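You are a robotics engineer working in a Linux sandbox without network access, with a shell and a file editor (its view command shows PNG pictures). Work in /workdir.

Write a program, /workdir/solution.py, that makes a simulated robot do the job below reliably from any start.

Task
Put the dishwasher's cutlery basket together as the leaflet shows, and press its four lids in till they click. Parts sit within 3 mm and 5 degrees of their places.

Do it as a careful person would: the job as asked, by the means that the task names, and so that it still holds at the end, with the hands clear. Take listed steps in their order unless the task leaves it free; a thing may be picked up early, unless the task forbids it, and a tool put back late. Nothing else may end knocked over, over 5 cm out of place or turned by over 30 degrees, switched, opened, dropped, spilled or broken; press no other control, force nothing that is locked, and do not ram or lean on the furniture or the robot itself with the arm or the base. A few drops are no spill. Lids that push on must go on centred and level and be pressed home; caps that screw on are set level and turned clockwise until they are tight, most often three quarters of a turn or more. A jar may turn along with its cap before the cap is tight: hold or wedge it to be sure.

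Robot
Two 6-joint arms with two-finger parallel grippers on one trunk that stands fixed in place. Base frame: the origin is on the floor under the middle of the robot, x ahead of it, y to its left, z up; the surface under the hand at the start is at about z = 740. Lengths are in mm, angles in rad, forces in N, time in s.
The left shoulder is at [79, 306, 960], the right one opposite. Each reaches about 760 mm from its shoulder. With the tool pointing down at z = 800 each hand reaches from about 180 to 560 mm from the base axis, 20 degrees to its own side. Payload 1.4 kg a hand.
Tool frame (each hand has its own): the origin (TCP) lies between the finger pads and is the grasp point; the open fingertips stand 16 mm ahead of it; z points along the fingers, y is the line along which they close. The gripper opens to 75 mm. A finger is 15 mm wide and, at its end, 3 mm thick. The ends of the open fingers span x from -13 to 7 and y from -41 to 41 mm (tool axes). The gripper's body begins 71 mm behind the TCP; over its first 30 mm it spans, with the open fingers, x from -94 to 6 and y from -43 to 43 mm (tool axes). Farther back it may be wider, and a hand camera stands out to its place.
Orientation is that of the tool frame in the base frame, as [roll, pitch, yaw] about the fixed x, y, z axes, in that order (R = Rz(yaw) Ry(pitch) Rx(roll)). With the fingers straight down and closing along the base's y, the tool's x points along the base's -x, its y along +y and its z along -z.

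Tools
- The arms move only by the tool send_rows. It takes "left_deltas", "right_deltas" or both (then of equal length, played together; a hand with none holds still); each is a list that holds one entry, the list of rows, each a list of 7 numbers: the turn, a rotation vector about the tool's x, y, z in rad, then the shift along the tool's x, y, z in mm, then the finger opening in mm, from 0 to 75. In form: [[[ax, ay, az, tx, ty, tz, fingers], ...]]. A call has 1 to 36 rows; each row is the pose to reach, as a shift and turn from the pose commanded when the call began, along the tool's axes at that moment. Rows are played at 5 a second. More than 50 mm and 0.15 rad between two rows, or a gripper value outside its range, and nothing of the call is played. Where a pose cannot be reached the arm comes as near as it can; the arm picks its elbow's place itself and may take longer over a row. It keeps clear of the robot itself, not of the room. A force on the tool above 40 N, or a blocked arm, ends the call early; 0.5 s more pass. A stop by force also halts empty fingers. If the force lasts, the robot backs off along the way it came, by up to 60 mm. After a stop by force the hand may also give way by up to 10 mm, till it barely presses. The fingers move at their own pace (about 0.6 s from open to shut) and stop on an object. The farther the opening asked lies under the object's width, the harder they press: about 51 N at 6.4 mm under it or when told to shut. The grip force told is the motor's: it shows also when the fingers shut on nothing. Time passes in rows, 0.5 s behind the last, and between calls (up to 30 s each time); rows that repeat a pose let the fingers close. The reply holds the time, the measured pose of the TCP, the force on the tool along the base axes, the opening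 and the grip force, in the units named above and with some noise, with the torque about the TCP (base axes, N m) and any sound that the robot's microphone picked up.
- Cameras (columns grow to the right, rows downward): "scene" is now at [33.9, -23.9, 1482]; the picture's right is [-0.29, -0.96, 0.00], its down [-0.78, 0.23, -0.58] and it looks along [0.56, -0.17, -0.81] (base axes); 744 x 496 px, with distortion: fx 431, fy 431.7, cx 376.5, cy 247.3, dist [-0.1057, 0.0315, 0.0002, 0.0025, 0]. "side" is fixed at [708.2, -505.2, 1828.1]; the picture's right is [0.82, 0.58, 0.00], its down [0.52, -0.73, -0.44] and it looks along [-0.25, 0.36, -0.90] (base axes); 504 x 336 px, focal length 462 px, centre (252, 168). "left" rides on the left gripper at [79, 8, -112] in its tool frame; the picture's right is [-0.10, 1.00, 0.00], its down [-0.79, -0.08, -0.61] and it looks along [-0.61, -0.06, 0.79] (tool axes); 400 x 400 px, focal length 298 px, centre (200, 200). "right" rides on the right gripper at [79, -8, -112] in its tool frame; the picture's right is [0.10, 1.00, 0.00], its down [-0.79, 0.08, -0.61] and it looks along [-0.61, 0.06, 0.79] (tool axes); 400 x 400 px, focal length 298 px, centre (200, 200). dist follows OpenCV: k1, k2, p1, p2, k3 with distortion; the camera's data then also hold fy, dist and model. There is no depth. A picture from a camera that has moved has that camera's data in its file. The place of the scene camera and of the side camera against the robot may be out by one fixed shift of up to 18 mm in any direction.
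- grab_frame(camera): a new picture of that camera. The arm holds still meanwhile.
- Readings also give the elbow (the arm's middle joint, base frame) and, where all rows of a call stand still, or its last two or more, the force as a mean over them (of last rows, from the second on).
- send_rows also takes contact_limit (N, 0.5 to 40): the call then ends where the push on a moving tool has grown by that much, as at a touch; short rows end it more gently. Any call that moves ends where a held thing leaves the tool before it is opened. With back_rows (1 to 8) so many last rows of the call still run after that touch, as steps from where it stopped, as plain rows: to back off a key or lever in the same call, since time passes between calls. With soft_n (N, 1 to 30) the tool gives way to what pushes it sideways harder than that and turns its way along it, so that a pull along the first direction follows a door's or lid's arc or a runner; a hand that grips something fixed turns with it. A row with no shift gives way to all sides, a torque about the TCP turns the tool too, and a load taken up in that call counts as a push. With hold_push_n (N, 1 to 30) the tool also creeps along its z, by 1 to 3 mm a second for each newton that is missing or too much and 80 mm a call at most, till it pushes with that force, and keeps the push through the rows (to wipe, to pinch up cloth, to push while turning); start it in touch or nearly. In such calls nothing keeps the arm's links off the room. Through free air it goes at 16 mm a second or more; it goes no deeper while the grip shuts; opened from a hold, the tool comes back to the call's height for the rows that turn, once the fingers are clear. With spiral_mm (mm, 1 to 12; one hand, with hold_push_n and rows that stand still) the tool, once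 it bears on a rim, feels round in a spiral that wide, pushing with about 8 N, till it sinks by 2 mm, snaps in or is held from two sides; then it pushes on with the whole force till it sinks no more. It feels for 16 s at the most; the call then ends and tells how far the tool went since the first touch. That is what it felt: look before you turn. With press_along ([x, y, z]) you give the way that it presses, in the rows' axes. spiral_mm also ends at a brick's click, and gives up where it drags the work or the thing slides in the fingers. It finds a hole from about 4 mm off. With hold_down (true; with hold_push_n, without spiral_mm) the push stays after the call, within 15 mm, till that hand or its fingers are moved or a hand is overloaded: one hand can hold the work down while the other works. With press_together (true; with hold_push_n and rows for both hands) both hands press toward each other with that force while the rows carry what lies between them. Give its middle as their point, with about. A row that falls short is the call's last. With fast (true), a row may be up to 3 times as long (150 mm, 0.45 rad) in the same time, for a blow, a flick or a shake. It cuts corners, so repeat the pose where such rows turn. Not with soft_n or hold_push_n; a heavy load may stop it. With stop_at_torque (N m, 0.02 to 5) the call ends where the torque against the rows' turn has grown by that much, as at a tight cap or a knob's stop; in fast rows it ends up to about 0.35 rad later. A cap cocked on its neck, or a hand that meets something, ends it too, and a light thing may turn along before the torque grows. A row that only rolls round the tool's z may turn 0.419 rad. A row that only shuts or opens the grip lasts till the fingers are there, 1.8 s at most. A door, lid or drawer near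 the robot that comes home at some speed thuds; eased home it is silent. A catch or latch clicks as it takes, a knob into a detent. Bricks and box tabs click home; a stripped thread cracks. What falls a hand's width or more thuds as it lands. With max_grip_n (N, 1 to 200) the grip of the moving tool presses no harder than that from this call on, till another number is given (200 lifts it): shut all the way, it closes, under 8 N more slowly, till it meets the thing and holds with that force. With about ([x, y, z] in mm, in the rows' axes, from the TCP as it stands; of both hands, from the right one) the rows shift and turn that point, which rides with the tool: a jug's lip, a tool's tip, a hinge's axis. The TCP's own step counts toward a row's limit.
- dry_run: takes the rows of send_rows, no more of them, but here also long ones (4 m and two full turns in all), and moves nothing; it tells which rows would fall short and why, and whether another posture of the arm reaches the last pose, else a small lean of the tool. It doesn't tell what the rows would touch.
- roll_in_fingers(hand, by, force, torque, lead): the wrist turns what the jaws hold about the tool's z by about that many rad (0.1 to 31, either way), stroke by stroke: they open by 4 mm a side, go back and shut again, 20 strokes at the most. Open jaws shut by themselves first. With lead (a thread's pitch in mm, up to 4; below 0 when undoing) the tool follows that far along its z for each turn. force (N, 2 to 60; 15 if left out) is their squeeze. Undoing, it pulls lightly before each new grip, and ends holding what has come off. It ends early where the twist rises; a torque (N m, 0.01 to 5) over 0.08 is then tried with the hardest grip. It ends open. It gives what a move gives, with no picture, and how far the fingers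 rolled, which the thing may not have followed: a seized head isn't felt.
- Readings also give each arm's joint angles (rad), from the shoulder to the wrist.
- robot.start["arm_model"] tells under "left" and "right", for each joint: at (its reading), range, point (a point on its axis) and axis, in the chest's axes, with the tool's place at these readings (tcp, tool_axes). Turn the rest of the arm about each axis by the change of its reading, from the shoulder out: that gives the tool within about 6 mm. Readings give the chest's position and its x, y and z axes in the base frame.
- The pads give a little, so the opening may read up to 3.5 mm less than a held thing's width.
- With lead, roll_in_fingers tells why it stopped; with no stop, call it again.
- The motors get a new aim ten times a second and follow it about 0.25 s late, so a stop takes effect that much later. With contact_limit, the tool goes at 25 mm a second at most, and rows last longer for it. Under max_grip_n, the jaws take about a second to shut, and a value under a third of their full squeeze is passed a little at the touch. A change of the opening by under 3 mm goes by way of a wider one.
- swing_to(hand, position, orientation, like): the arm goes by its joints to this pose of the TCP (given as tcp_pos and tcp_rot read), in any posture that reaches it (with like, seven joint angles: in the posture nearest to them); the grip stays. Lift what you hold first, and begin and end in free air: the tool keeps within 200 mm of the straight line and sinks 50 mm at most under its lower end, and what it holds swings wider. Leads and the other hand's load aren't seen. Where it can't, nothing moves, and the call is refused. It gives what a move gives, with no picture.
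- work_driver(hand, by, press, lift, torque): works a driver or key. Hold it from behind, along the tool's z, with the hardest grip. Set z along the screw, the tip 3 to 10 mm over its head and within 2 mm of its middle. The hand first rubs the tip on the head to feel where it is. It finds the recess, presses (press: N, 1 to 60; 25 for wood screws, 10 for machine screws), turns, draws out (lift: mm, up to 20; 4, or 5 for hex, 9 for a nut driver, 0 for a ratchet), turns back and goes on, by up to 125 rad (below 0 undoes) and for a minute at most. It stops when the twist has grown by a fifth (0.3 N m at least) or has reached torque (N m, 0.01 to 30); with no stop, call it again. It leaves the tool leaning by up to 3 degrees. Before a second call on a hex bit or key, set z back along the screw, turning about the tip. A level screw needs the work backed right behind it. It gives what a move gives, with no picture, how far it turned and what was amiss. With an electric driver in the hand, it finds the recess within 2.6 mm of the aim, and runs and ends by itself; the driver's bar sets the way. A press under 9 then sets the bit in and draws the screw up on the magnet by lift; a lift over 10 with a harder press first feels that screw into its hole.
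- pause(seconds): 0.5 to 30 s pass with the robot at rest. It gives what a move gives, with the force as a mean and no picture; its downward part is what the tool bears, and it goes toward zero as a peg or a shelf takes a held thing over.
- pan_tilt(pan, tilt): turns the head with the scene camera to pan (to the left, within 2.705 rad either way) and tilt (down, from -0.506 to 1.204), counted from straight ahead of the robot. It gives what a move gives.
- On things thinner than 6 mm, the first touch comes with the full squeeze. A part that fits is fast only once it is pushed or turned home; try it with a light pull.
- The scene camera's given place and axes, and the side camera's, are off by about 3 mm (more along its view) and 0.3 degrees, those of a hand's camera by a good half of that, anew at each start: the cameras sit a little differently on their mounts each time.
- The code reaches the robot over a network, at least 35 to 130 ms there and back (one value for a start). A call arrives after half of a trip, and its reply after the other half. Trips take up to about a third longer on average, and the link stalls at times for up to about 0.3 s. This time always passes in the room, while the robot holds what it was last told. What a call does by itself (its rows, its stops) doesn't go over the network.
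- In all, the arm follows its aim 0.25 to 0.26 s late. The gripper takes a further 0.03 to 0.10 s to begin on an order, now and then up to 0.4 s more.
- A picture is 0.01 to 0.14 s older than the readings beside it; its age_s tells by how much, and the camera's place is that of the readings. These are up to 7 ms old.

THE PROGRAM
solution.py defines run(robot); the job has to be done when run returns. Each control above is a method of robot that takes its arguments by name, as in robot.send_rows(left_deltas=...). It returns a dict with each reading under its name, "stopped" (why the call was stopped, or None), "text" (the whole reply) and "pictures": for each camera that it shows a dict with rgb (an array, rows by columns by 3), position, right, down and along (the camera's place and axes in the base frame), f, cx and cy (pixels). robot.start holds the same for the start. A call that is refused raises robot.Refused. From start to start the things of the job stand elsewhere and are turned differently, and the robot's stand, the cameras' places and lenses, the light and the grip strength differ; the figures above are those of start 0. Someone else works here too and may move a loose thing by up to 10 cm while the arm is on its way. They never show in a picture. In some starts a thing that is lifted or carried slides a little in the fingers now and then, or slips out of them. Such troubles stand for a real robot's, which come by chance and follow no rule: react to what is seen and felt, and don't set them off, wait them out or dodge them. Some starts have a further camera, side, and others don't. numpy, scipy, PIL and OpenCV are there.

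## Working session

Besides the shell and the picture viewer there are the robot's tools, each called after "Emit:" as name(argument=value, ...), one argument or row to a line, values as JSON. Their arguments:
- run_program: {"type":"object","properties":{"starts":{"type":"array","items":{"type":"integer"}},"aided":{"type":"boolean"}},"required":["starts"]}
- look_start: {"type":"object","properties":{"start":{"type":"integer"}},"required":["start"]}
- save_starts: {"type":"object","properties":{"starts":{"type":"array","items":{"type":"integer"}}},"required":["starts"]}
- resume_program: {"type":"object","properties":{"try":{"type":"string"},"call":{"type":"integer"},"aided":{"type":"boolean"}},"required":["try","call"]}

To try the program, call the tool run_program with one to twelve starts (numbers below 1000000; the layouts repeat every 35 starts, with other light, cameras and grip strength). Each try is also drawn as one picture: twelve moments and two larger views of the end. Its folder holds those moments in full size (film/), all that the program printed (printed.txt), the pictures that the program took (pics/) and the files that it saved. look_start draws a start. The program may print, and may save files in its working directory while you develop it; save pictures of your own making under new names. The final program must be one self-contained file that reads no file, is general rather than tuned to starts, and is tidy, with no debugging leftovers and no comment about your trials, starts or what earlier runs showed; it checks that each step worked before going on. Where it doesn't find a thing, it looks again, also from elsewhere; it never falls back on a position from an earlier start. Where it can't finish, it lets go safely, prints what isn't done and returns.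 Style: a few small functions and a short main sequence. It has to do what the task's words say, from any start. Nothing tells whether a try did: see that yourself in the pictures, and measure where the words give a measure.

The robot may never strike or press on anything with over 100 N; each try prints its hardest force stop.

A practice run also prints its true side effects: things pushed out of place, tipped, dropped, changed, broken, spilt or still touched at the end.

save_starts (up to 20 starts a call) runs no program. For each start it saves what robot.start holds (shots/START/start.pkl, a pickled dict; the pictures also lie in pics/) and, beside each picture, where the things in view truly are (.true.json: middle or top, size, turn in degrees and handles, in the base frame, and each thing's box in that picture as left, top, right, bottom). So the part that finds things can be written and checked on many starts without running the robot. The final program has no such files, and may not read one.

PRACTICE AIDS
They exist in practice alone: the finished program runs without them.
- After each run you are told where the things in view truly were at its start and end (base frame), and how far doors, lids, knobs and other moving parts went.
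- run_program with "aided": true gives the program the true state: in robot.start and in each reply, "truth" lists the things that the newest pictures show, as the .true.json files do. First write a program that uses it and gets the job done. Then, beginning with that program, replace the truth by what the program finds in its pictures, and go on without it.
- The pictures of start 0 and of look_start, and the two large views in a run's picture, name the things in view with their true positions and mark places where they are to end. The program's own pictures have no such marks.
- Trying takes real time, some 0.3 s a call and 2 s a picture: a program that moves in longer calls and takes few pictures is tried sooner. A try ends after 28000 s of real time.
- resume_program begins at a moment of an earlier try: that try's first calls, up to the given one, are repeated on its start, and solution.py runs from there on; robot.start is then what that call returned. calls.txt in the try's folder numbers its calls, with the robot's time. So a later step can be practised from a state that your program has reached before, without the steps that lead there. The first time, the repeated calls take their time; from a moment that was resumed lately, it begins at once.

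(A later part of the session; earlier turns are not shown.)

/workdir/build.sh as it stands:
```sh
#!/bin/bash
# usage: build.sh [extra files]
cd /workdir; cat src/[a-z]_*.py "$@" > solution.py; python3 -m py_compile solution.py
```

```bash
cd /workdir && cat src/g_job.py src/h_main.py
```

```text
# ---------------------------------------------------------------- planning

RIM = 95.0
FLATWISE = np.vstack([pinch(0, 5, 11.5, 90, range(-20, 6, 5)), pinch(0, -5, 11.5, 90, range(10, 36, 5))])
LOOSE_LID = np.vstack([FLATWISE, pinch(0, 0, 11.5, 0, range(-20, 31, 5))])
Part = collections.namedtuple('Part', 'kind thing seat pose')  # a loose lid, or a plate in a seat of a thing, at a pose on that thing


def cornered(kind, seat, inward, z, tilt=1):
    """A part's pose over its seat, tilted so that a corner on the camera's side leads; that corner is z above the rim."""
    side, raised = (np.array([-np.sign(inv(seat)[0, 3]), -1, 0]), (5, 7)) if kind is LID else (np.array([-1, 0, 0]), (11, 0))
    corner, slope = side * kind.half, tilt * side[:2] * raised / (2 * kind.half[:2])
    return seat @ shift(*corner - side * inward + (0, 0, RIM - seat[2, 3] + z)) @ twist([-slope[1], slope[0], 0, 0, 0, 0]) @ shift(*-corner)


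def hover(kind, seat, z=None):
    """Where a part waits over its seat; a lid keeps wide of the handle's bar."""
    if kind is LID:
        return shift(y=10 * np.sign(seat[1, 3])) @ cornered(kind, seat, 0, z or 44)
    return cornered(kind, seat, 0, z or 40)


def stations(kind, seat):
    """The poses of a part on its way into a seat that try the arm's reach the most."""
    return np.array([seat, cornered(kind, seat, 0, 0, 0), hover(kind, seat)])


def lifted(poses):
    return poses[..., None, :, :] @ shift(z=np.array([0, 50]))


def room(arm, ways, grips):
    """For each way (a row of a part's poses) and each grip, the least room that is left in the joints."""
    return arm.solve(ways[..., None, :, :] @ grips)[1].min(-2)


def crosswise(kind, grip):
    return kind is LID and abs(grip[1, 1]) > .7


def width_at(kind, grip):
    return 24.0 if crosswise(kind, grip) else kind.width


def opening_for(kind, grip):
    return width_at(kind, grip) + 18


def graspable(cell, arm, part, grip, but=()):
    """Whether the open hand can come down on a part, seeing it past the robot's own body, in a way that has not failed before."""
    place, opening = part.thing.pose() @ part.pose, opening_for(part.kind, grip)
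    tools = shift(z=np.array([0, 20, 45])) @ place @ grip
    if any(mm < 6 and degrees < 3 for mm, degrees in (apart(tools[0], tool) for tool in cell.failed)):
        return False
    if hidden(BODY.boxes, (tools[1] @ arm.mount)[:3, 3], apply(place, shape_of(part.kind).skin)).mean() > .3:
        return False
    return cell.leeway(arm, tools, opening, [part.thing, *but]) > 7 and (part.kind is LID or cell.leeway(arm, tools, opening) > 3)


def lying(lid, place):
    """A lid as it would lie at some place."""
    return Part(LID, lid, None, inv(lid.pose()) @ place)


def lid_holds(lid):
    """Parts and grips for a lid that is only to be laid elsewhere: as it lies, or so that the shutting fingers twist it into line."""
    return [([lying(lid, way) for way in both_ways(lid.pose() @ turn('z', np.array(angles) * DEG))], grips)
            for angles, grips in (([0], LOOSE_LID), ([-30, 30], FLATWISE))]


def hemmed_in(cell):
    """A function that tells which lids the basket would keep the hands from, at some place and with some margin."""
    tall = [thing for thing in cell.things if thing.kind is not LID]

    def hands(lid):
        return [apply(lid.pose() @ part.pose @ grip, hand(opening_for(LID, grip)))
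                for parts, grips in lid_holds(lid) for part in parts for arm in cell.arms
                for grip in grips[room(arm, lifted(lid.pose() @ part.pose), grips) > .05] if graspable(cell, arm, part, grip, tall)]
    options = [(lid, points) for lid in cell.all(LID) if (points := hands(lid))]
    return lambda place, margin: {lid for lid, points in options if all(gap(apply(inv(place), one), cell.basket.shape.solids) < margin for one in points)}


def supply(cell, kind):
    """The parts of a kind that are still to be put in, each both ways round."""
    lying = [(thing, None, np.eye(4)) for thing in cell.all(kind)]
    standing = [(t, i, t.kind.seats[i][1]) for t in cell.things if t.kind is not BASKET for i in t.filled if t.kind.seats[i][0] is kind]
    return [Part(kind, thing, seat, way) for thing, seat, pose in lying + standing for way in both_ways(pose)]


def empty_seats(cell, kind):
    return [index for index, (k, _) in enumerate(BASKET.seats) if k is kind and index not in cell.basket.filled]


def plans(cell, parts, grips, ways, merit=0):
    """Carries of one of the parts along one of the ways, the easiest first: arm, part, grip, the way's index."""
    sources = np.array([part.thing.pose() @ part.pose for part in parts])
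    rooms = np.array([np.minimum(room(arm, lifted(sources), grips)[:, None], room(arm, ways, grips)) for arm in cell.arms])
    merit = np.minimum(rooms, .3) + (merit - apart(sources[:, None], ways[:, 0])[0] / 3000)[..., None]
    merit += .05 * cell.whim(2, len(parts), 1, len(grips))
    can_take = functools.cache(lambda arm, part, grip: graspable(cell, cell.arms[arm], parts[part], grips[grip]))
    enough = rooms > max(.05 - .01 * cell.setbacks, .02)
    for arm, part, way, grip in np.argwhere(enough)[np.argsort(-merit[enough])]:
        if can_take(arm, part, grip) and cell.leeway(cell.arms[arm], ways[way, 0] @ grips[grip], 14.0, cell.all(LID)) > 4:
            yield cell.arms[arm], parts[part], grips[grip], way


def seat_ways(cell, index):
    kind, seat = BASKET.seats[index]
    return cell.basket.pose() @ np.array([stations(kind, way) for way in both_ways(seat)])


def seating_plan(cell, parts, index):
    """The easiest way to bring one of some like parts to a seat: arm, part, grip, way; or None."""
    return next(plans(cell, parts, parts[0].kind.grips, seat_ways(cell, index)), None)


def hardest_first(cell, parts):
    """The empty seats for some like parts, those first to which the fewest of them can be brought."""
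    def choices(index):
        return sum(seating_plan(cell, parts[i:i + 2], index) is not None for i in range(0, len(parts), 2))
    return sorted(empty_seats(cell, parts[0].kind), key=lambda index: (choices(index), seat_ease(cell, cell.basket.pose(), index)))


def seat_for(cell, arm):
    """A seat that can be reached with a part as it is held, if possible the one that it was taken for: index, pose; or None."""
    kind, grip = arm.load.kind, arm.load.grip
    for index in sorted(empty_seats(cell, kind), key=lambda index: index != arm.load.bound_for):
        ways = seat_ways(cell, index)
        rooms = room(arm, ways, grip[None])[:, 0] - 9 * (cell.clearance(apply(ways[:, 0] @ grip, hand(14.0)), cell.all(LID)) < 2)
        if rooms.max() > .01 and not crosswise(kind, grip):
            return index, both_ways(BASKET.seats[index][1])[np.argmax(rooms)]


def seat_room(arm, places, index, grips):
    """For poses of the basket, the room in the joints with the best of some grips at one seat."""
    kind, seat = BASKET.seats[index]
    solids = shape_of(BASKET, frozenset(range(8 * (kind is LID))) - {index}).solids
    return np.max([room(arm, places[..., None, :, :] @ stations(kind, way), grips[gap(apply(way @ grips, hand(14.0)), solids) > 4]).max(-1, initial=-1)
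                   for way in both_ways(seat)], 0)


def holds(cell, arm, kind):
    """The grips with which an arm can take every plate of a kind; a lid can be laid ready for any grip."""
    if kind is LID:
        return LID.grips
    rooms = room(arm, lifted(np.array([part.thing.pose() @ part.pose for part in supply(cell, kind)])), kind.grips)
    return kind.grips[np.maximum(rooms[::2], rooms[1::2]).min(0) > .06]


def seat_ease(cell, places, index):
    return np.max([seat_room(arm, places, index, holds(cell, arm, BASKET.seats[index][0])) for arm in cell.arms], 0)


def ease(cell, places):
    """For poses of the basket, the room in the joints at the hardest of its empty seats."""
    return np.min([seat_ease(cell, places, index) for index in range(len(BASKET.seats)) if index not in cell.basket.filled], 0)


def grid(area, step, degrees):
    x, y, yaw = np.meshgrid(*(np.arange(*span, step) for span in area.T), np.arange(0, 180, degrees) * DEG)
    return (shift(x, y, TABLE) @ turn('z', yaw)).reshape(-1, 4, 4)


def footprint(kind, places):
    return apply(places, shape_of(kind).skin[shape_of(kind).skin[:, 2] == 0])


def inside(area, kind, places):
    corners = apply(places, kind.half * [(1, 1, 0), (1, -1, 0), (-1, 1, 0), (-1, -1, 0)])[..., :2]
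    return ((corners > area[0]) & (corners < area[1])).all((-1, -2))


def spacing(kind, places, other, poses):
    """For each of the places of one kind, the gap between its outline and those of another kind at some poses."""
    block = np.array([[-other.half, other.half]])
    return np.min([gap(apply(inv(pose), footprint(kind, places)), block) for pose in poses], 0)


# ---------------------------------------------------------------- picking and placing

def grasp(cell, arm, part, grip):
    """Shuts the fingers on a part; gives the grip that came about."""
    thing, width = part.thing, width_at(part.kind, grip)
    LOG('plan', arm.name, part.kind.name, part.seat, fmt(thing.pose() @ part.pose @ grip), 'room', arm.solve(thing.pose() @ part.pose @ grip)[1].round(2))  #DBG

    def goal(z):
        return shift(z=z) @ thing.pose() @ part.pose @ grip
    cell.failed.append(goal(0))
    cell.park(cell.other(arm))
    arm.opening = opening_for(part.kind, grip)
    cell.descend(arm, goal(45))
    cell.confirm(arm, thing)
    arm.settle(goal(22))
    cell.confirm(arm, thing)
    arm.line(goal(0), step=5)
    if apart(arm.pose(), goal(0))[0] > 5:
        cell.lose(thing)
    arm.settle(goal(0), 1.2, 5)
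    miss = untwist(inv(goal(0)) @ arm.pose())
    arm.fingers(0.0)
    arm.clicked = False
    LOG('grasp', thing.kind.name, 'miss', miss * ([57] * 3 + [1] * 3), 'after', untwist(inv(goal(0)) @ arm.pose()) * ([57] * 3 + [1] * 3), 'width', arm.width)  #DBG
    if not width - 2 < arm.width < width + 4:
        cell.lose(thing)
    cell.failed.pop()
    return grip @ twist(miss * (0, 1, 0, 1, 0, 1))


def take(cell, arm, part, grip, bound_for):
    arm.load = Load(arm, part, grasp(cell, arm, part, grip), bound_for)
    if part.seat is None:
        cell.things.remove(part.thing)
    else:
        part.thing.filled -= {part.seat}
    arm.rise(150)


def release(arm):
    arm.load = None
    arm.fingers(arm.width + 8)
    arm.rise(45)


def free_spots(cell, lid, way):
    """Places for a lid, each both ways round, that are off the way that the basket is to go; and the room about them."""
    spots = grid(cell.area, 10, 30)
    spots = spots[inside(cell.area + [[0, -10], [0, 10]], LID, spots)]
    free = np.min([spacing(LID, spots, BASKET, way[-1:]) - 12] + [spacing(LID, spots, t.kind, [t.pose()]) for t in cell.things if t is not lid], 0)
    spots, free = spots[free > 8], free[free > 8]
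    off_way = spacing(LID, spots, BASKET, way[::-2]) > 10
    return both_ways(spots[off_way]), np.repeat(np.minimum(free[off_way], 40), 2)


def lay_down(cell, arm, spot):
    lid = arm.load.part.thing
    cell.failed.append(spot @ arm.load.grip)
    cell.travel(arm, spot @ shift(z=50) @ arm.load.grip)
    gauge(cell, arm)
    arm.settle(spot @ shift(z=10) @ arm.load.grip, 2)
    for push in (0, 1.5):
        advance(arm, spot @ shift(z=-2), push=push)
        if arm.load.pose()[2, 3] < TABLE + 5:
            break
    else:
        raise Trouble('the lid does not come down on the table')
    LOG('aside', fmt(spot), fmt(arm.load.pose()))  #DBG
    cell.failed.pop()
    lid.put(spot, resting(2, 3))
    cell.things.append(lid)
    release(arm)
    cell.confirm(arm, lid)


def set_aside(cell, lid, way, seats, ready):
    """Lays a lid handy for some seats, or quite ready for the first, off the way (poses) that the basket is to go; tells whether it could."""
    spots, free = free_spots(cell, lid, way)
    if not len(spots):
        return False
    direct, by_relay = -1, -1
    for arm in cell.arms:
        at_seat = np.array([max(seat_room(arm, way[-1], i, grip[None]) for i in seats) for grip in LID.grips])
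        direct = np.maximum(direct, np.minimum(room(arm, lifted(spots), LID.grips), at_seat).max(1))
        by_relay = np.maximum(by_relay, np.minimum(room(arm, lifted(spots), LOOSE_LID[::2]).max(1), at_seat.max()))
    direct, by_relay = (np.repeat(np.clip(rooms.reshape(-1, 2).max(1), 0, .2), 2) for rooms in (direct, by_relay))
    keep = direct > .02 if ready else apart(spots, lid.pose())[0] > 10 + 20 * cell.setbacks
    spots, merit = spots[keep], (2 * direct + by_relay + free / 100)[keep]
    seatable = functools.cache(lambda i: seating_plan(cell, [lying(lid, spot) for spot in spots[2 * i:2 * i + 2]], seats[0]))
    for arm, part, grip, index in itertools.chain(*(plans(cell, *hold, lifted(spots), merit) for hold in lid_holds(lid))):
        if (not ready or seatable(index // 2)) and graspable(cell, arm, lying(lid, spots[index]), grip):
            take(cell, arm, part, grip, None)
            lay_down(cell, arm, spots[index])
            return True
    return False


def put_back(cell, arm):
    """Lays a held lid on a free spot, or stands a held plate where it came from."""
    kind, thing, seat, pose = arm.load.part
    if kind is LID:
        spots, free = free_spots(cell, thing, cell.basket.pose()[None])
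        rooms = np.minimum(room(arm, lifted(spots), arm.load.grip[None])[:, 0], .2)
        for index in np.argsort(-rooms - free / 400):
            if rooms[index] > .02 and graspable(cell, arm, lying(thing, spots[index] @ shift(z=4)), arm.load.grip):
                return lay_down(cell, arm, spots[index])
        raise Trouble('there is no free spot for a lid')
    cell.descend(arm, thing.pose() @ pose @ shift(z=110) @ arm.load.grip)
    gauge(cell, arm)
    if not any(feed(cell, arm, thing, pose @ shift(y=aside)) for aside in (0, 0, 1.2, -1.2, 2.4, -2.4)):
        raise Trouble(f'the {kind.name} does not go back into its slot')
    thing.filled |= {seat}
    release(arm)


def drag_grip(cell, way, lids):
    """The easiest arm and grip with which to draw the basket along a way, once some lids are gone; or None."""
    basket, opening = cell.basket, opening_for(BASKET, None)
    grips = (both_ways(np.eye(4))[:, None] @ BASKET.grips).reshape(-1, 4, 4)
    options = [(spare, arm, grip) for arm in cell.arms for spare, grip in zip(room(arm, lifted(way), grips).min(0), grips) if spare > .05]
    for _, arm, grip in sorted(options, key=lambda option: -option[0]):
        if graspable(cell, arm, Part(BASKET, basket, None, np.eye(4)), grip) and cell.leeway(arm, way @ grip, opening, [basket] + lids) > 10:
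            return arm, grip


def drag_plan(cell):
    """Where the basket's seats or a lid are hard to reach: its best way to a better place, the lids in the way, arm, grip; or None."""
    start, best, hemmed = cell.basket.pose(), (np.inf, None), hemmed_in(cell)
    present, stuck = ease(cell, start[None])[0], hemmed(start, 8)
    if present > (.055 if cell.basket.filled else .12) and not stuck:
        return None
    least = .08 if stuck else max(present + .05, .08)
    places = grid(np.array([(370, -160), (540, 120)]), 15, 15)
    places = both_ways(places[inside(cell.area, BASKET, places)])
    places = places[apart(start, places)[1] <= 90]
    rooms = ease(cell, places)
    costs = sum(apart(start, places)) - 400 * np.minimum(rooms, .2) + 20 * cell.whim(len(places))
    for cost, place in sorted(zip(costs[rooms > least], places[rooms > least]), key=lambda pair: pair[0]):
        if cost > best[0]:
            break
        way = np.vstack([start[None], between(start, place, 15)])
        free = min(spacing(t.kind, t.pose(), BASKET, way[len(way) // 3:]) - 12 - 6 * (t.kind is STAND) for t in cell.all(RACK) + cell.all(STAND))
        lids = [lid for lid in cell.all(LID) if spacing(LID, lid.pose(), BASKET, way) < 10 or spacing(LID, lid.pose(), BASKET, way[-1:]) < 22]
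        lids += list(hemmed(place, 15) - set(lids)) if free > 8 else []
        cost += 70 * len(lids) + 3 * max(30 - free, 0)
        if free > 8 and cost < best[0] and stuck.isdisjoint(lids) and (hold := drag_grip(cell, way, lids)) and all(len(free_spots(cell, lid, way)[0]) for lid in lids):
            best = cost, (way, lids, *hold)
    return best[1]


def draw_basket(cell, way, lids, arm, grip):
    """Clears the basket's way of lids and draws it along by its wall."""
    basket = cell.basket
    LOG('drag', arm.name, fmt(basket.pose()), '->', fmt(way[-1]), 'lids', len(lids), 'ease', ease(cell, way[-1:]))  #DBG
    if not all(set_aside(cell, lid, way, empty_seats(cell, LID), False) for lid in lids):
        raise Trouble('a lid cannot be cleared out of the way')
    grip = grasp(cell, arm, Part(BASKET, basket, None, np.eye(4)), grip)
    arm.line(*(shift(z=2) @ way @ grip), way[-1] @ grip, step=10, push=0)
    arm.line(way[-1] @ grip, push=0)
    basket.put(upright(arm.pose() @ inv(grip)), resting(3, 5))
    release(arm)
    cell.confirm(arm, basket)


# ---------------------------------------------------------------- putting a part in

def advance(arm, *goals, step=4, push=0):
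    """Moves the held part through some poses; gives by how much its highest corner stayed above the last."""
    corners = arm.load.kind.half * [(1, 1, 0), (1, -1, 0), (-1, 1, 0), (-1, -1, 0)]
    arm.line(*(goal @ arm.load.grip for goal in goals), step=step, push=push)
    short = (apply(arm.load.pose(), corners) - apply(goals[-1], corners))[:, 2].max()
    LOG('   advance', 'push', round(push, 1), 'short', short.round(1), 'err', untwist(inv(goals[-1]) @ arm.load.pose()) * ([57] * 3 + [1] * 3), 'z', (arm.load.pose()[2, 3] - TABLE).round(1))  #DBG
    return short


def coax(arm, *goals):
    """Moves the held part through some poses, with a light push if need be; tells whether it got there."""
    return advance(arm, *goals) < 2 or any(advance(arm, goals[-1], push=push) < 2 for push in (.7, 1.4))


def feed(cell, arm, stand, seat):
    """Lets a plate into a stand's slot, one end first; tells whether it went in."""
    def at(z, tilt=1):
        return stand.pose() @ cornered(arm.load.kind, seat, 0, z - RIM, tilt)
    arm.settle(at(27) @ arm.load.grip, 1.5)
    cell.belief.loosen(stand.row, resting(1, 2))
    cell.confirm(arm, stand)
    arm.settle(at(25) @ arm.load.grip)
    return coax(arm, at(15)) and coax(arm, at(9)) and coax(arm, at(6, 0))


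def enter(cell, arm, seat, aside):
    """Brings one corner of the part in first, lays it against the wall and lets the rest down."""
    kind, basket = arm.load.kind, cell.basket
    inset = np.array([2.5, 1.5, 0])

    def at(inward, z, tilt=1):
        return basket.pose() @ cornered(kind, seat, inward, z, tilt) @ shift(y=aside)
    if kind is LID:
        arm.line(basket.pose() @ hover(kind, seat, 8) @ arm.load.grip)
    arm.settle(at(inset, 5) @ arm.load.grip, 1.5)
    cell.confirm(arm, basket)
    arm.settle(at(inset, 3) @ arm.load.grip)
    cell.belief.loosen(basket.row, resting(1, 2))
    return coax(arm, at(inset, -4)) and coax(arm, at(-1.5, -4), at(-1.2, -4.5, 0))


def lower(cell, arm, seat):
    """Lets a plate down in short steps. Where it catches, it is eased back, aimed anew and tried a little to one side."""
    def height():
        return (inv(cell.basket.pose() @ seat) @ arm.load.pose())[2, 3]
    for aside in (0, 0, 1.2, -1.2, 2.2, -2.2):
        cell.belief.loosen(cell.basket.row, resting(1, 2))
        cell.confirm(arm, cell.basket)
        place, push = cell.basket.pose() @ seat @ shift(y=aside), 0
        advance(arm, place @ shift(z=height()))
        while push < 3 and (start := height()) > 1.5:
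            short = advance(arm, place @ shift(z=max(start - (6 if start > 76 or push > 1 else 10), -1.5)), step=5, push=push)
            push = np.clip(push + .3 * short, 0, 2.9) if start - height() > 2 else push + 1.4
        if height() < 6:
            return True
        advance(arm, place @ shift(z=height() + 5))
    return False


def click(cell, arm, seat):
    """Presses a lid straight down, harder each time, till it clicks."""
    place = cell.basket.pose() @ seat
    for push in (0, 5, 10, 15, 20, 25):
        if not arm.clicked:
            advance(arm, place, push=push)
    advance(arm, place, push=1)
    return arm.clicked


def gauge(cell, arm, view=None):
    """Measures how a part lies in the fingers now: a lid by the hand's own camera, a plate broadside by the other hand's."""
    load, helper = arm.load, cell.other(arm)
    if load.kind is LID:
        cell.belief.loosen(load.row, doubt([.1, 4, .1], [2.5, .1, 3]))
        cell.see(view or arm.look(), load, 4)
    else:
        cell.belief.loosen(load.row, doubt([.1, 7, .1], [5, .1, 9]))
        for distance in (280, 350):
            if view := cell.glance(helper, apply(load.pose(), (0, 0, 10)), distance, load.pose()[:3, 1]):
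                study(cell, [view], BENCH)
                if cell.see(view, load, 9, load.slid(0, .5, 1, 1.5, 2, 2.5)):
                    break
        cell.park(helper)
    LOG('gauge', cell.belief.x[load.row] * ([57] * 3 + [1] * 3), 'width', arm.width)  #DBG


def withdraw(arm, basket, seat):
    kind, place = arm.load.kind, basket.pose() @ seat
    clear = place @ shift(z=max((inv(place) @ arm.load.pose())[2, 3], RIM + 8 - seat[2, 3]))
    arm.line(*(pose @ arm.load.grip for pose in (clear, basket.pose() @ hover(kind, seat, 8), basket.pose() @ hover(kind, seat))), push=0)
    arm.belief.loosen(basket.row, resting(2, 5))


def insert(cell, arm, index, seat):
    """One try at putting the held part into a seat of the basket."""
    load, basket, home = arm.load, cell.basket, False
    cell.descend(arm, basket.pose() @ hover(load.kind, seat) @ load.grip)
    gauge(cell, arm, cell.confirm(arm, basket))
    load.tries += 1
    try:
        home = enter(cell, arm, seat, (0, 0, 1, -1)[load.tries - 1]) and (click if load.kind is LID else lower)(cell, arm, seat)
    finally:
        if not home and arm.width > EMPTY:
            LOG('RETRY')  #DBG
            withdraw(arm, basket, seat)
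    if home:
        basket.filled, cell.setbacks = basket.filled | {index}, 0
        LOG('===== done', load.kind.name, index)  #DBG
        release(arm)
        cell.belief.loosen(basket.row, resting(1, 3))
        cell.confirm(arm, basket)


# ---------------------------------------------------------------- the job

def still_due(cell):
    """The kinds of the parts that the basket still lacks, in the leaflet's order."""
    return [kind for index, (kind, _) in enumerate(BASKET.seats) if index not in cell.basket.filled]


def fetch(cell, kind):
    """Takes the next part up, or first brings the basket or a lid to where the arms can work with it."""
    parts, basket = supply(cell, kind), cell.basket.pose()[None]
    if not parts:
        raise Trouble(f'no {kind.name} is left to take')
    if plan := drag_plan(cell):
        return draw_basket(cell, *plan)
    for index in hardest_first(cell, parts):
        if plan := seating_plan(cell, parts, index):
            return take(cell, *plan[:3], index)
        if any(set_aside(cell, lid, basket, [index], True) for lid in cell.all(kind)):
            return
    if not any(set_aside(cell, lid, basket, [index], False) for lid in cell.all(kind)):
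        cell.failed.clear()
        cell.lose(parts[0].thing, 'is out of reach')
    cell.setbacks += 1


def step(cell):
    """Does whatever is due next."""
    arm = next((arm for arm in cell.arms if arm.load), None)
    if cell.missing:
        survey(cell)
    elif arm is None:
        fetch(cell, still_due(cell)[0])
    elif arm.load.tries < 4 and (seat := seat_for(cell, arm)):
        insert(cell, arm, *seat)
    else:
        arm.load.tries, cell.setbacks = 0, cell.setbacks + 1
        put_back(cell, arm)


def back_off(cell):
    """After a mishap: notes what has slipped out, lets go of what is held by mistake, lifts the hands clear and checks their hold."""
    for arm in cell.arms:
        if arm.load and arm.width < EMPTY:
            if arm.load.kind is LID:
                arm.load.part.thing.put(upright(arm.load.pose()), resting(10, 30))
                cell.missing.append(arm.load.part.thing)
            arm.load = None
        if not arm.load and arm.width > EMPTY and not arm.opening:
            arm.fingers(arm.width + 15)
        height = (arm.load or arm).pose()[2, 3] - TABLE
        if height < 150:
            arm.rise(160 - height)
        if arm.load:
            gauge(cell, arm)


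def set_down(arm):
    """Lets a held part sink till it rests on something, and lets go."""
    above = np.inf
    while (height := arm.load.pose()[2, 3] - TABLE) < above - 4 and height > 2:
        above = height
        arm.rise(-min(height, 12))
    release(arm)


def finish(cell):
    """Leaves both hands empty and clear."""
    for arm in cell.arms:
        with contextlib.suppress(Trouble):
            if arm.load:
                put_back(cell, arm)
        with contextlib.suppress(Trouble):
            if arm.load:
                set_down(arm)
            cell.park(arm)


def run(robot):
    cell = Cell(robot)
    for _ in range(100):
        if cell.setbacks > 8 or not still_due(cell):
            break
        try:
            step(cell)
        except (Trouble, robot.Refused) as trouble:
            print('trouble:', trouble)
            LOG('TROUBLE', trouble)  #DBG
            cell.setbacks += 1
            with contextlib.suppress(Trouble):
                back_off(cell)
    finish(cell)
    due = still_due(cell)
    print('not put in: ' + ', '.join(kind.name for kind in due) if due else 'the basket is put together')
```

```bash
cd /workdir && cat core.py devtools.py exp4.py exp8.py fl.py t30.py; cat ev.sh fk.sh
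```

```text
import glob
for f in sorted(glob.glob('/workdir/src/[a-y]_*.py'))+['/workdir/devtools.py']: exec(compile(open(f).read(),f,'exec'))
K={k.name:k for k in (BASKET,RACK,STAND,LID,DIVIDER,HANDLE)}


# appended to development builds only
import pickle,time,traceback
np.set_printoptions(precision=2,suppress=True,linewidth=200)
_T0=time.time();_LOG=[None];_N=[0];_ROBOT=[None];_NC=[0]
def LOG(*a):
    if _LOG[0] is None: _LOG[0]=open('log.txt','w')
    print(f'[{time.time()-_T0:4.0f} c{_NC[0]}]',*a,file=_LOG[0],flush=True)
def fmt(T): return f"{T[:3,3].round(1)} {Rotation.from_matrix(T[:3,:3]).as_euler('xyz',degrees=True).round(1)}"
def draw(v,items,k=2,gain=.7,mask=False,others=()):
    im=cv2.resize((255*(v.rgb/255.)**gain).astype(np.uint8),None,fx=k,fy=k,interpolation=cv2.INTER_CUBIC)
    if mask:
        m=cv2.resize(v.free,None,fx=k,fy=k,interpolation=cv2.INTER_NEAREST); im[...,0][m==0]=np.minimum(im[...,0][m==0].astype(int)+50,255)
    for i,(sh,T) in enumerate(items):
        uv=((v.project(apply(T,sh.points[v.visible(sh,T,items[:i]+items[i+1:]+list(others))]))+.5)*k).astype(int)
        for dx,dy in itertools.product(range(1+int(k>3)*2),repeat=2): im[np.clip(uv[:,1]+dy-(k>3),0,im.shape[0]-1),np.clip(uv[:,0]+dx-(k>3),0,im.shape[1]-1)]=[(0,255,0),(255,0,0),(255,255,0),(0,255,255),(255,0,255)][i%5]
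    return im[:int(305*k)]
def save(f,im): cv2.imwrite(f,im[...,::-1])
def true_pose(t): return shift(*t['centre'][:2],t['foot_top_z'][0])@turn('z',t['yaw']*DEG)
def SHOW(cell,arm,view,thing,found,model):
    _N[0]+=1
    g=model(cell.belief.x)
    LOG(f'  see#{_N[0]}',arm.name,type(thing).__name__,thing.kind.name,'s',round(float(found.score),1),'q',round(float(found.quality),2),'innov',untwist(inv(g)@found.pose)*([57]*3+[1]*3))
    bodies=cell.things+[a.load for a in cell.arms if a.load]
    pickle.dump(dict(rgb=view.rgb,mount=view.mount,focal=view.focal,centre=view.centre,width=arm.width,tool=view.tool(),guess=g,pose=found.pose,kind=thing.kind.name,filled=getattr(thing,'filled',frozenset()),
        others=[(t.kind.name,getattr(t,'filled',frozenset()),inv(view.tool())@t.pose()) for t in bodies if t is not thing]),open(f's{_N[0]:03d}.pkl','wb'))
class Spy:
    def __init__(s,r): s.r=r;s.start=r.start;s.Refused=r.Refused;s.truth=r.start.get('truth')
    def __getattr__(s,n):
        def f(**k):
            _NC[0]+=1
            r=getattr(s.r,n)(**k)
            if r.get('truth'): s.truth=r['truth']
            ex=[l for l in r['text'].split('\n') if l.strip() and (not l.startswith(('time','left','right','chest','head')) or 'out of reach' in l)]
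            if n!='grab_frame' and (ex or r['stopped']): LOG('  !!',r['stopped'],ex)
            return r
        return f
def JOINTS(*a):
    with open('joints.pkl','ab') as f: pickle.dump(a,f)
_run=run
def run(robot):
    try: _run(Spy(robot))
    except Exception as e:
        LOG(traceback.format_exc());print('CRASH',repr(e))
    print(round(time.time()-_T0),'s')


def dump(cell,views,name,extra):
    pickle.dump(dict(x=cell.belief.x,cov=cell.belief.cov,mounts=[a.mount for a in cell.arms],qs=[a.q for a in cell.arms],area=cell.area,
        things=[(t.kind.name,t.filled,t.origin,t.row) for t in cell.things],
        views=[dict(rgb=v.rgb,f=v.focal,cx=v.centre[0]+.5,cy=v.centre[1]+.5,q=v.q,arm=v.arm.name) for v in views],**extra),open(name+'.pkl','wb'))
def run(robot):
    spy=Spy(robot);cell=Cell(spy);out=[]
    rng=np.random.default_rng(int(abs(robot.start['left_tcp_pos'][0]*1000+robot.start['right_tcp_pos'][1]*77)))
    def truth(name):
        g=spy.grab_frame(camera='scene')
        return [t for t in g['truth'] if name in t['name']]
    def attempt(f):
        for _ in range(4):
            try:
                if cell.missing: survey(cell)
                return f()
            except Trouble as t:
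                out.append(f'<{t}>');LOG('TROUBLE',t)
                if 'slipped' in str(t): raise
                back_off(cell)
        raise Trouble('gave up')
    def hold(kind,lift=True):
        parts=supply(cell,kind);parts=parts[2*rng.integers(len(parts)//2):][:2]
        opts=[(room(arm,lifted(p.thing.pose()@p.pose),g[None])[0],k,arm,p,g) for arm in cell.arms for p in parts for k,g in enumerate(kind.grips)]
        r,_,arm,part,grip=next(o for o in sorted(opts,key=lambda o:-o[0]) if graspable(cell,*o[2:]))
        if lift: take(cell,arm,part,grip,3)
        else: arm.load=Load(arm,part,grasp(cell,arm,part,grip),3);part.thing.filled-={part.seat}
        return arm
    def toward(arm,k):
        d=cell.basket.pose()[:2,3]-arm.load.pose()[:2,3];return shift(*d*k)@arm.pose()
    def collect(kind,arm):
        last=arm.load.pose();arm.load=None;arm.rise(60);views=[]
        for a in cell.arms:
            cell.park(cell.other(a))
            for aim in ((0,0),(-60,60*a.side),(50,-70*a.side)):
                if v:=cell.glance(a,(*last[:2,3]+aim,TABLE),400): views.append(v);study(cell,[v],BENCH)
        for a in cell.arms: cell.park(a)
        t=truth('basket '+kind.name);dump(cell,views,'fallen_'+kind.name,dict(last=last,truth=t,kind=kind.name))
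        out.append(str([(x['centre'],x['tilt']) for x in t if x['tilt']>3]))
    try:
        for kind,n in ((DIVIDER,2),(HANDLE,3)):
            try:
                for i in range(n):
                    arm=attempt(lambda:hold(kind));n0=_NC[0]
                    goal=toward(arm,.4)
                    if arm.solve(goal)[1]>.03: cell.travel(arm,goal)
                    attempt(lambda:put_back(cell,arm));out.append(f'{kind.name[0]}{_NC[0]-n0}')
            except Trouble as t:
                out.append(str(t));collect(kind,next(a for a in cell.arms if a.load))
        for kind in (HANDLE,DIVIDER):
            if not supply(cell,kind): continue
            arm=attempt(lambda:hold(kind,False));z=rng.uniform(40,200);arm.rise(min(z,150))
            goal=(toward(arm,(z-150)/70) if z>150 else arm.pose())@turn('y',rng.uniform(0,12)*DEG)
            if arm.solve(goal)[1]>.03: arm.line(goal)
            load,arm.load=arm.load,None;arm.fingers(25.);arm.load=load;out.append(f'drop{z:.0f}');collect(kind,arm)
    except Exception as e:
        out.append(repr(e));LOG(traceback.format_exc())
    LOG('RESULT',' '.join(out))
import os
os.environ['OPENBLAS_NUM_THREADS']='1'
from core import *
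import core,sys,glob,types
core.LOG=lambda *a:None;core.SHOW=lambda *a:None
class R0:
    def __init__(s): s.start=pickle.load(open('/workdir/shots/0/start.pkl','rb'))
def fallen(path):
    d=pickle.load(open(path,'rb'));cell=Cell(R0());cell.belief.x,cell.belief.cov,cell.area=d['x'],d['cov'],d['area']
    for a,m,q in zip(cell.arms,d['mounts'],d['qs']): a.mount,a.q,a.aim,a.width=m,q,q,0.;a.opening=0.
    for name,filled,origin,row in d['things']:
        t=next(t for t in cell.missing if t.row==row);t.filled,t.origin=filled,origin;cell.missing.remove(t);cell.things.append(t)
    views=[]
    for v in d['views']:
        a=cell.arms[v['arm']=='right'];w=View(v,a);w.q=v['q'];views.append(w)
    return cell,views,K[d['kind']],d
if __name__=='__main__':
    ims=[]
    for p in sorted(glob.glob(f'runs/{sys.argv[1]}_*/fallen_{sys.argv[2]}.pkl')):
        cell,views,kind,d=fallen(p);v=views[3 if sys.argv[2]=='handle' else 0]
        im=np.ascontiguousarray(draw(v,[],k=.8));cv2.putText(im,p.split('/')[1][9:],(5,15),0,.5,(255,0,0));ims.append(im)
    while len(ims)%4: ims.append(ims[0]*0)
    save(f'v/{sys.argv[2]}.png',np.vstack([np.hstack(ims[i:i+4]) for i in range(0,len(ims),4)]))
from fl import *
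ims=[]
for p in sorted(glob.glob(f'runs/036_*/fallen_{sys.argv[1]}.pkl')):
    cell,views,kind,d=fallen(p);t0=time.time()
    area=d['last'][:2,3]+[[-170],[170]]
    P=tumbles(cell,views,kind,area);mid=(0,0,kind.solids[0][1,2]/2)
    print(p[9:-19],len(views),apply(P[0],mid).round(0),np.degrees(np.arccos(np.abs(P[0][2,1]))).round(),[(t['centre'],t['tilt']) for t in d['truth'] if t['tilt']>3],f'{time.time()-t0:.1f}s')
    v=views[3 if sys.argv[1]=='handle' else 0];ims.append(draw(v,[(shape_of(kind),inv(v.tool())@P[0])],k=.8))
save('v/a.png',np.vstack([np.hstack(ims[i:i+4]) for i in range(0,len(ims),4)]))
#!/bin/bash
# ev.sh run : notable events
grep "TROUBLE\|=====\|aside\|drag\|RETRY\|!! [^N]\|out of reach\|thud\|Traceback\|Error" runs/$1/log.txt | sed 's/^\[ *[0-9]* c/c/' | tr -s ' ' | sed 's/\[ /[/g; s/ \]/]/g; s/===== done //; s/ 740.\] \[-\?0. -\?0./;/g; s/hand out of reach, approached as far as the arm can//; s/TROUBLE the/T/' | cut -c1-${2:-90} | tr '\n' '|'; echo
(python3 fake.py $1 $(seq 0 17) > /tmp/f1 2>&1 & python3 fake.py $1 $(seq 18 34) > /tmp/f2 2>&1; wait; cat /tmp/f1 /tmp/f2 | tr -s ' ' | cut -c1-200)
```

```bash
cd /workdir && ./build.sh devtools.py exp4.py && bash fk.sh 100 2>&1 | tail -5
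```

```text
5 ok 5s ['r 551.8,-12.7,-5.5>445,5,0 n1 e0.21'] aside 1 rooms 0.36 spare -12.6
19 ok 6s ['r 412.5,-143.4,-175.4>400,-115,-165 n0 e0.18'] aside 1 rooms 0.3 spare -16.7
```

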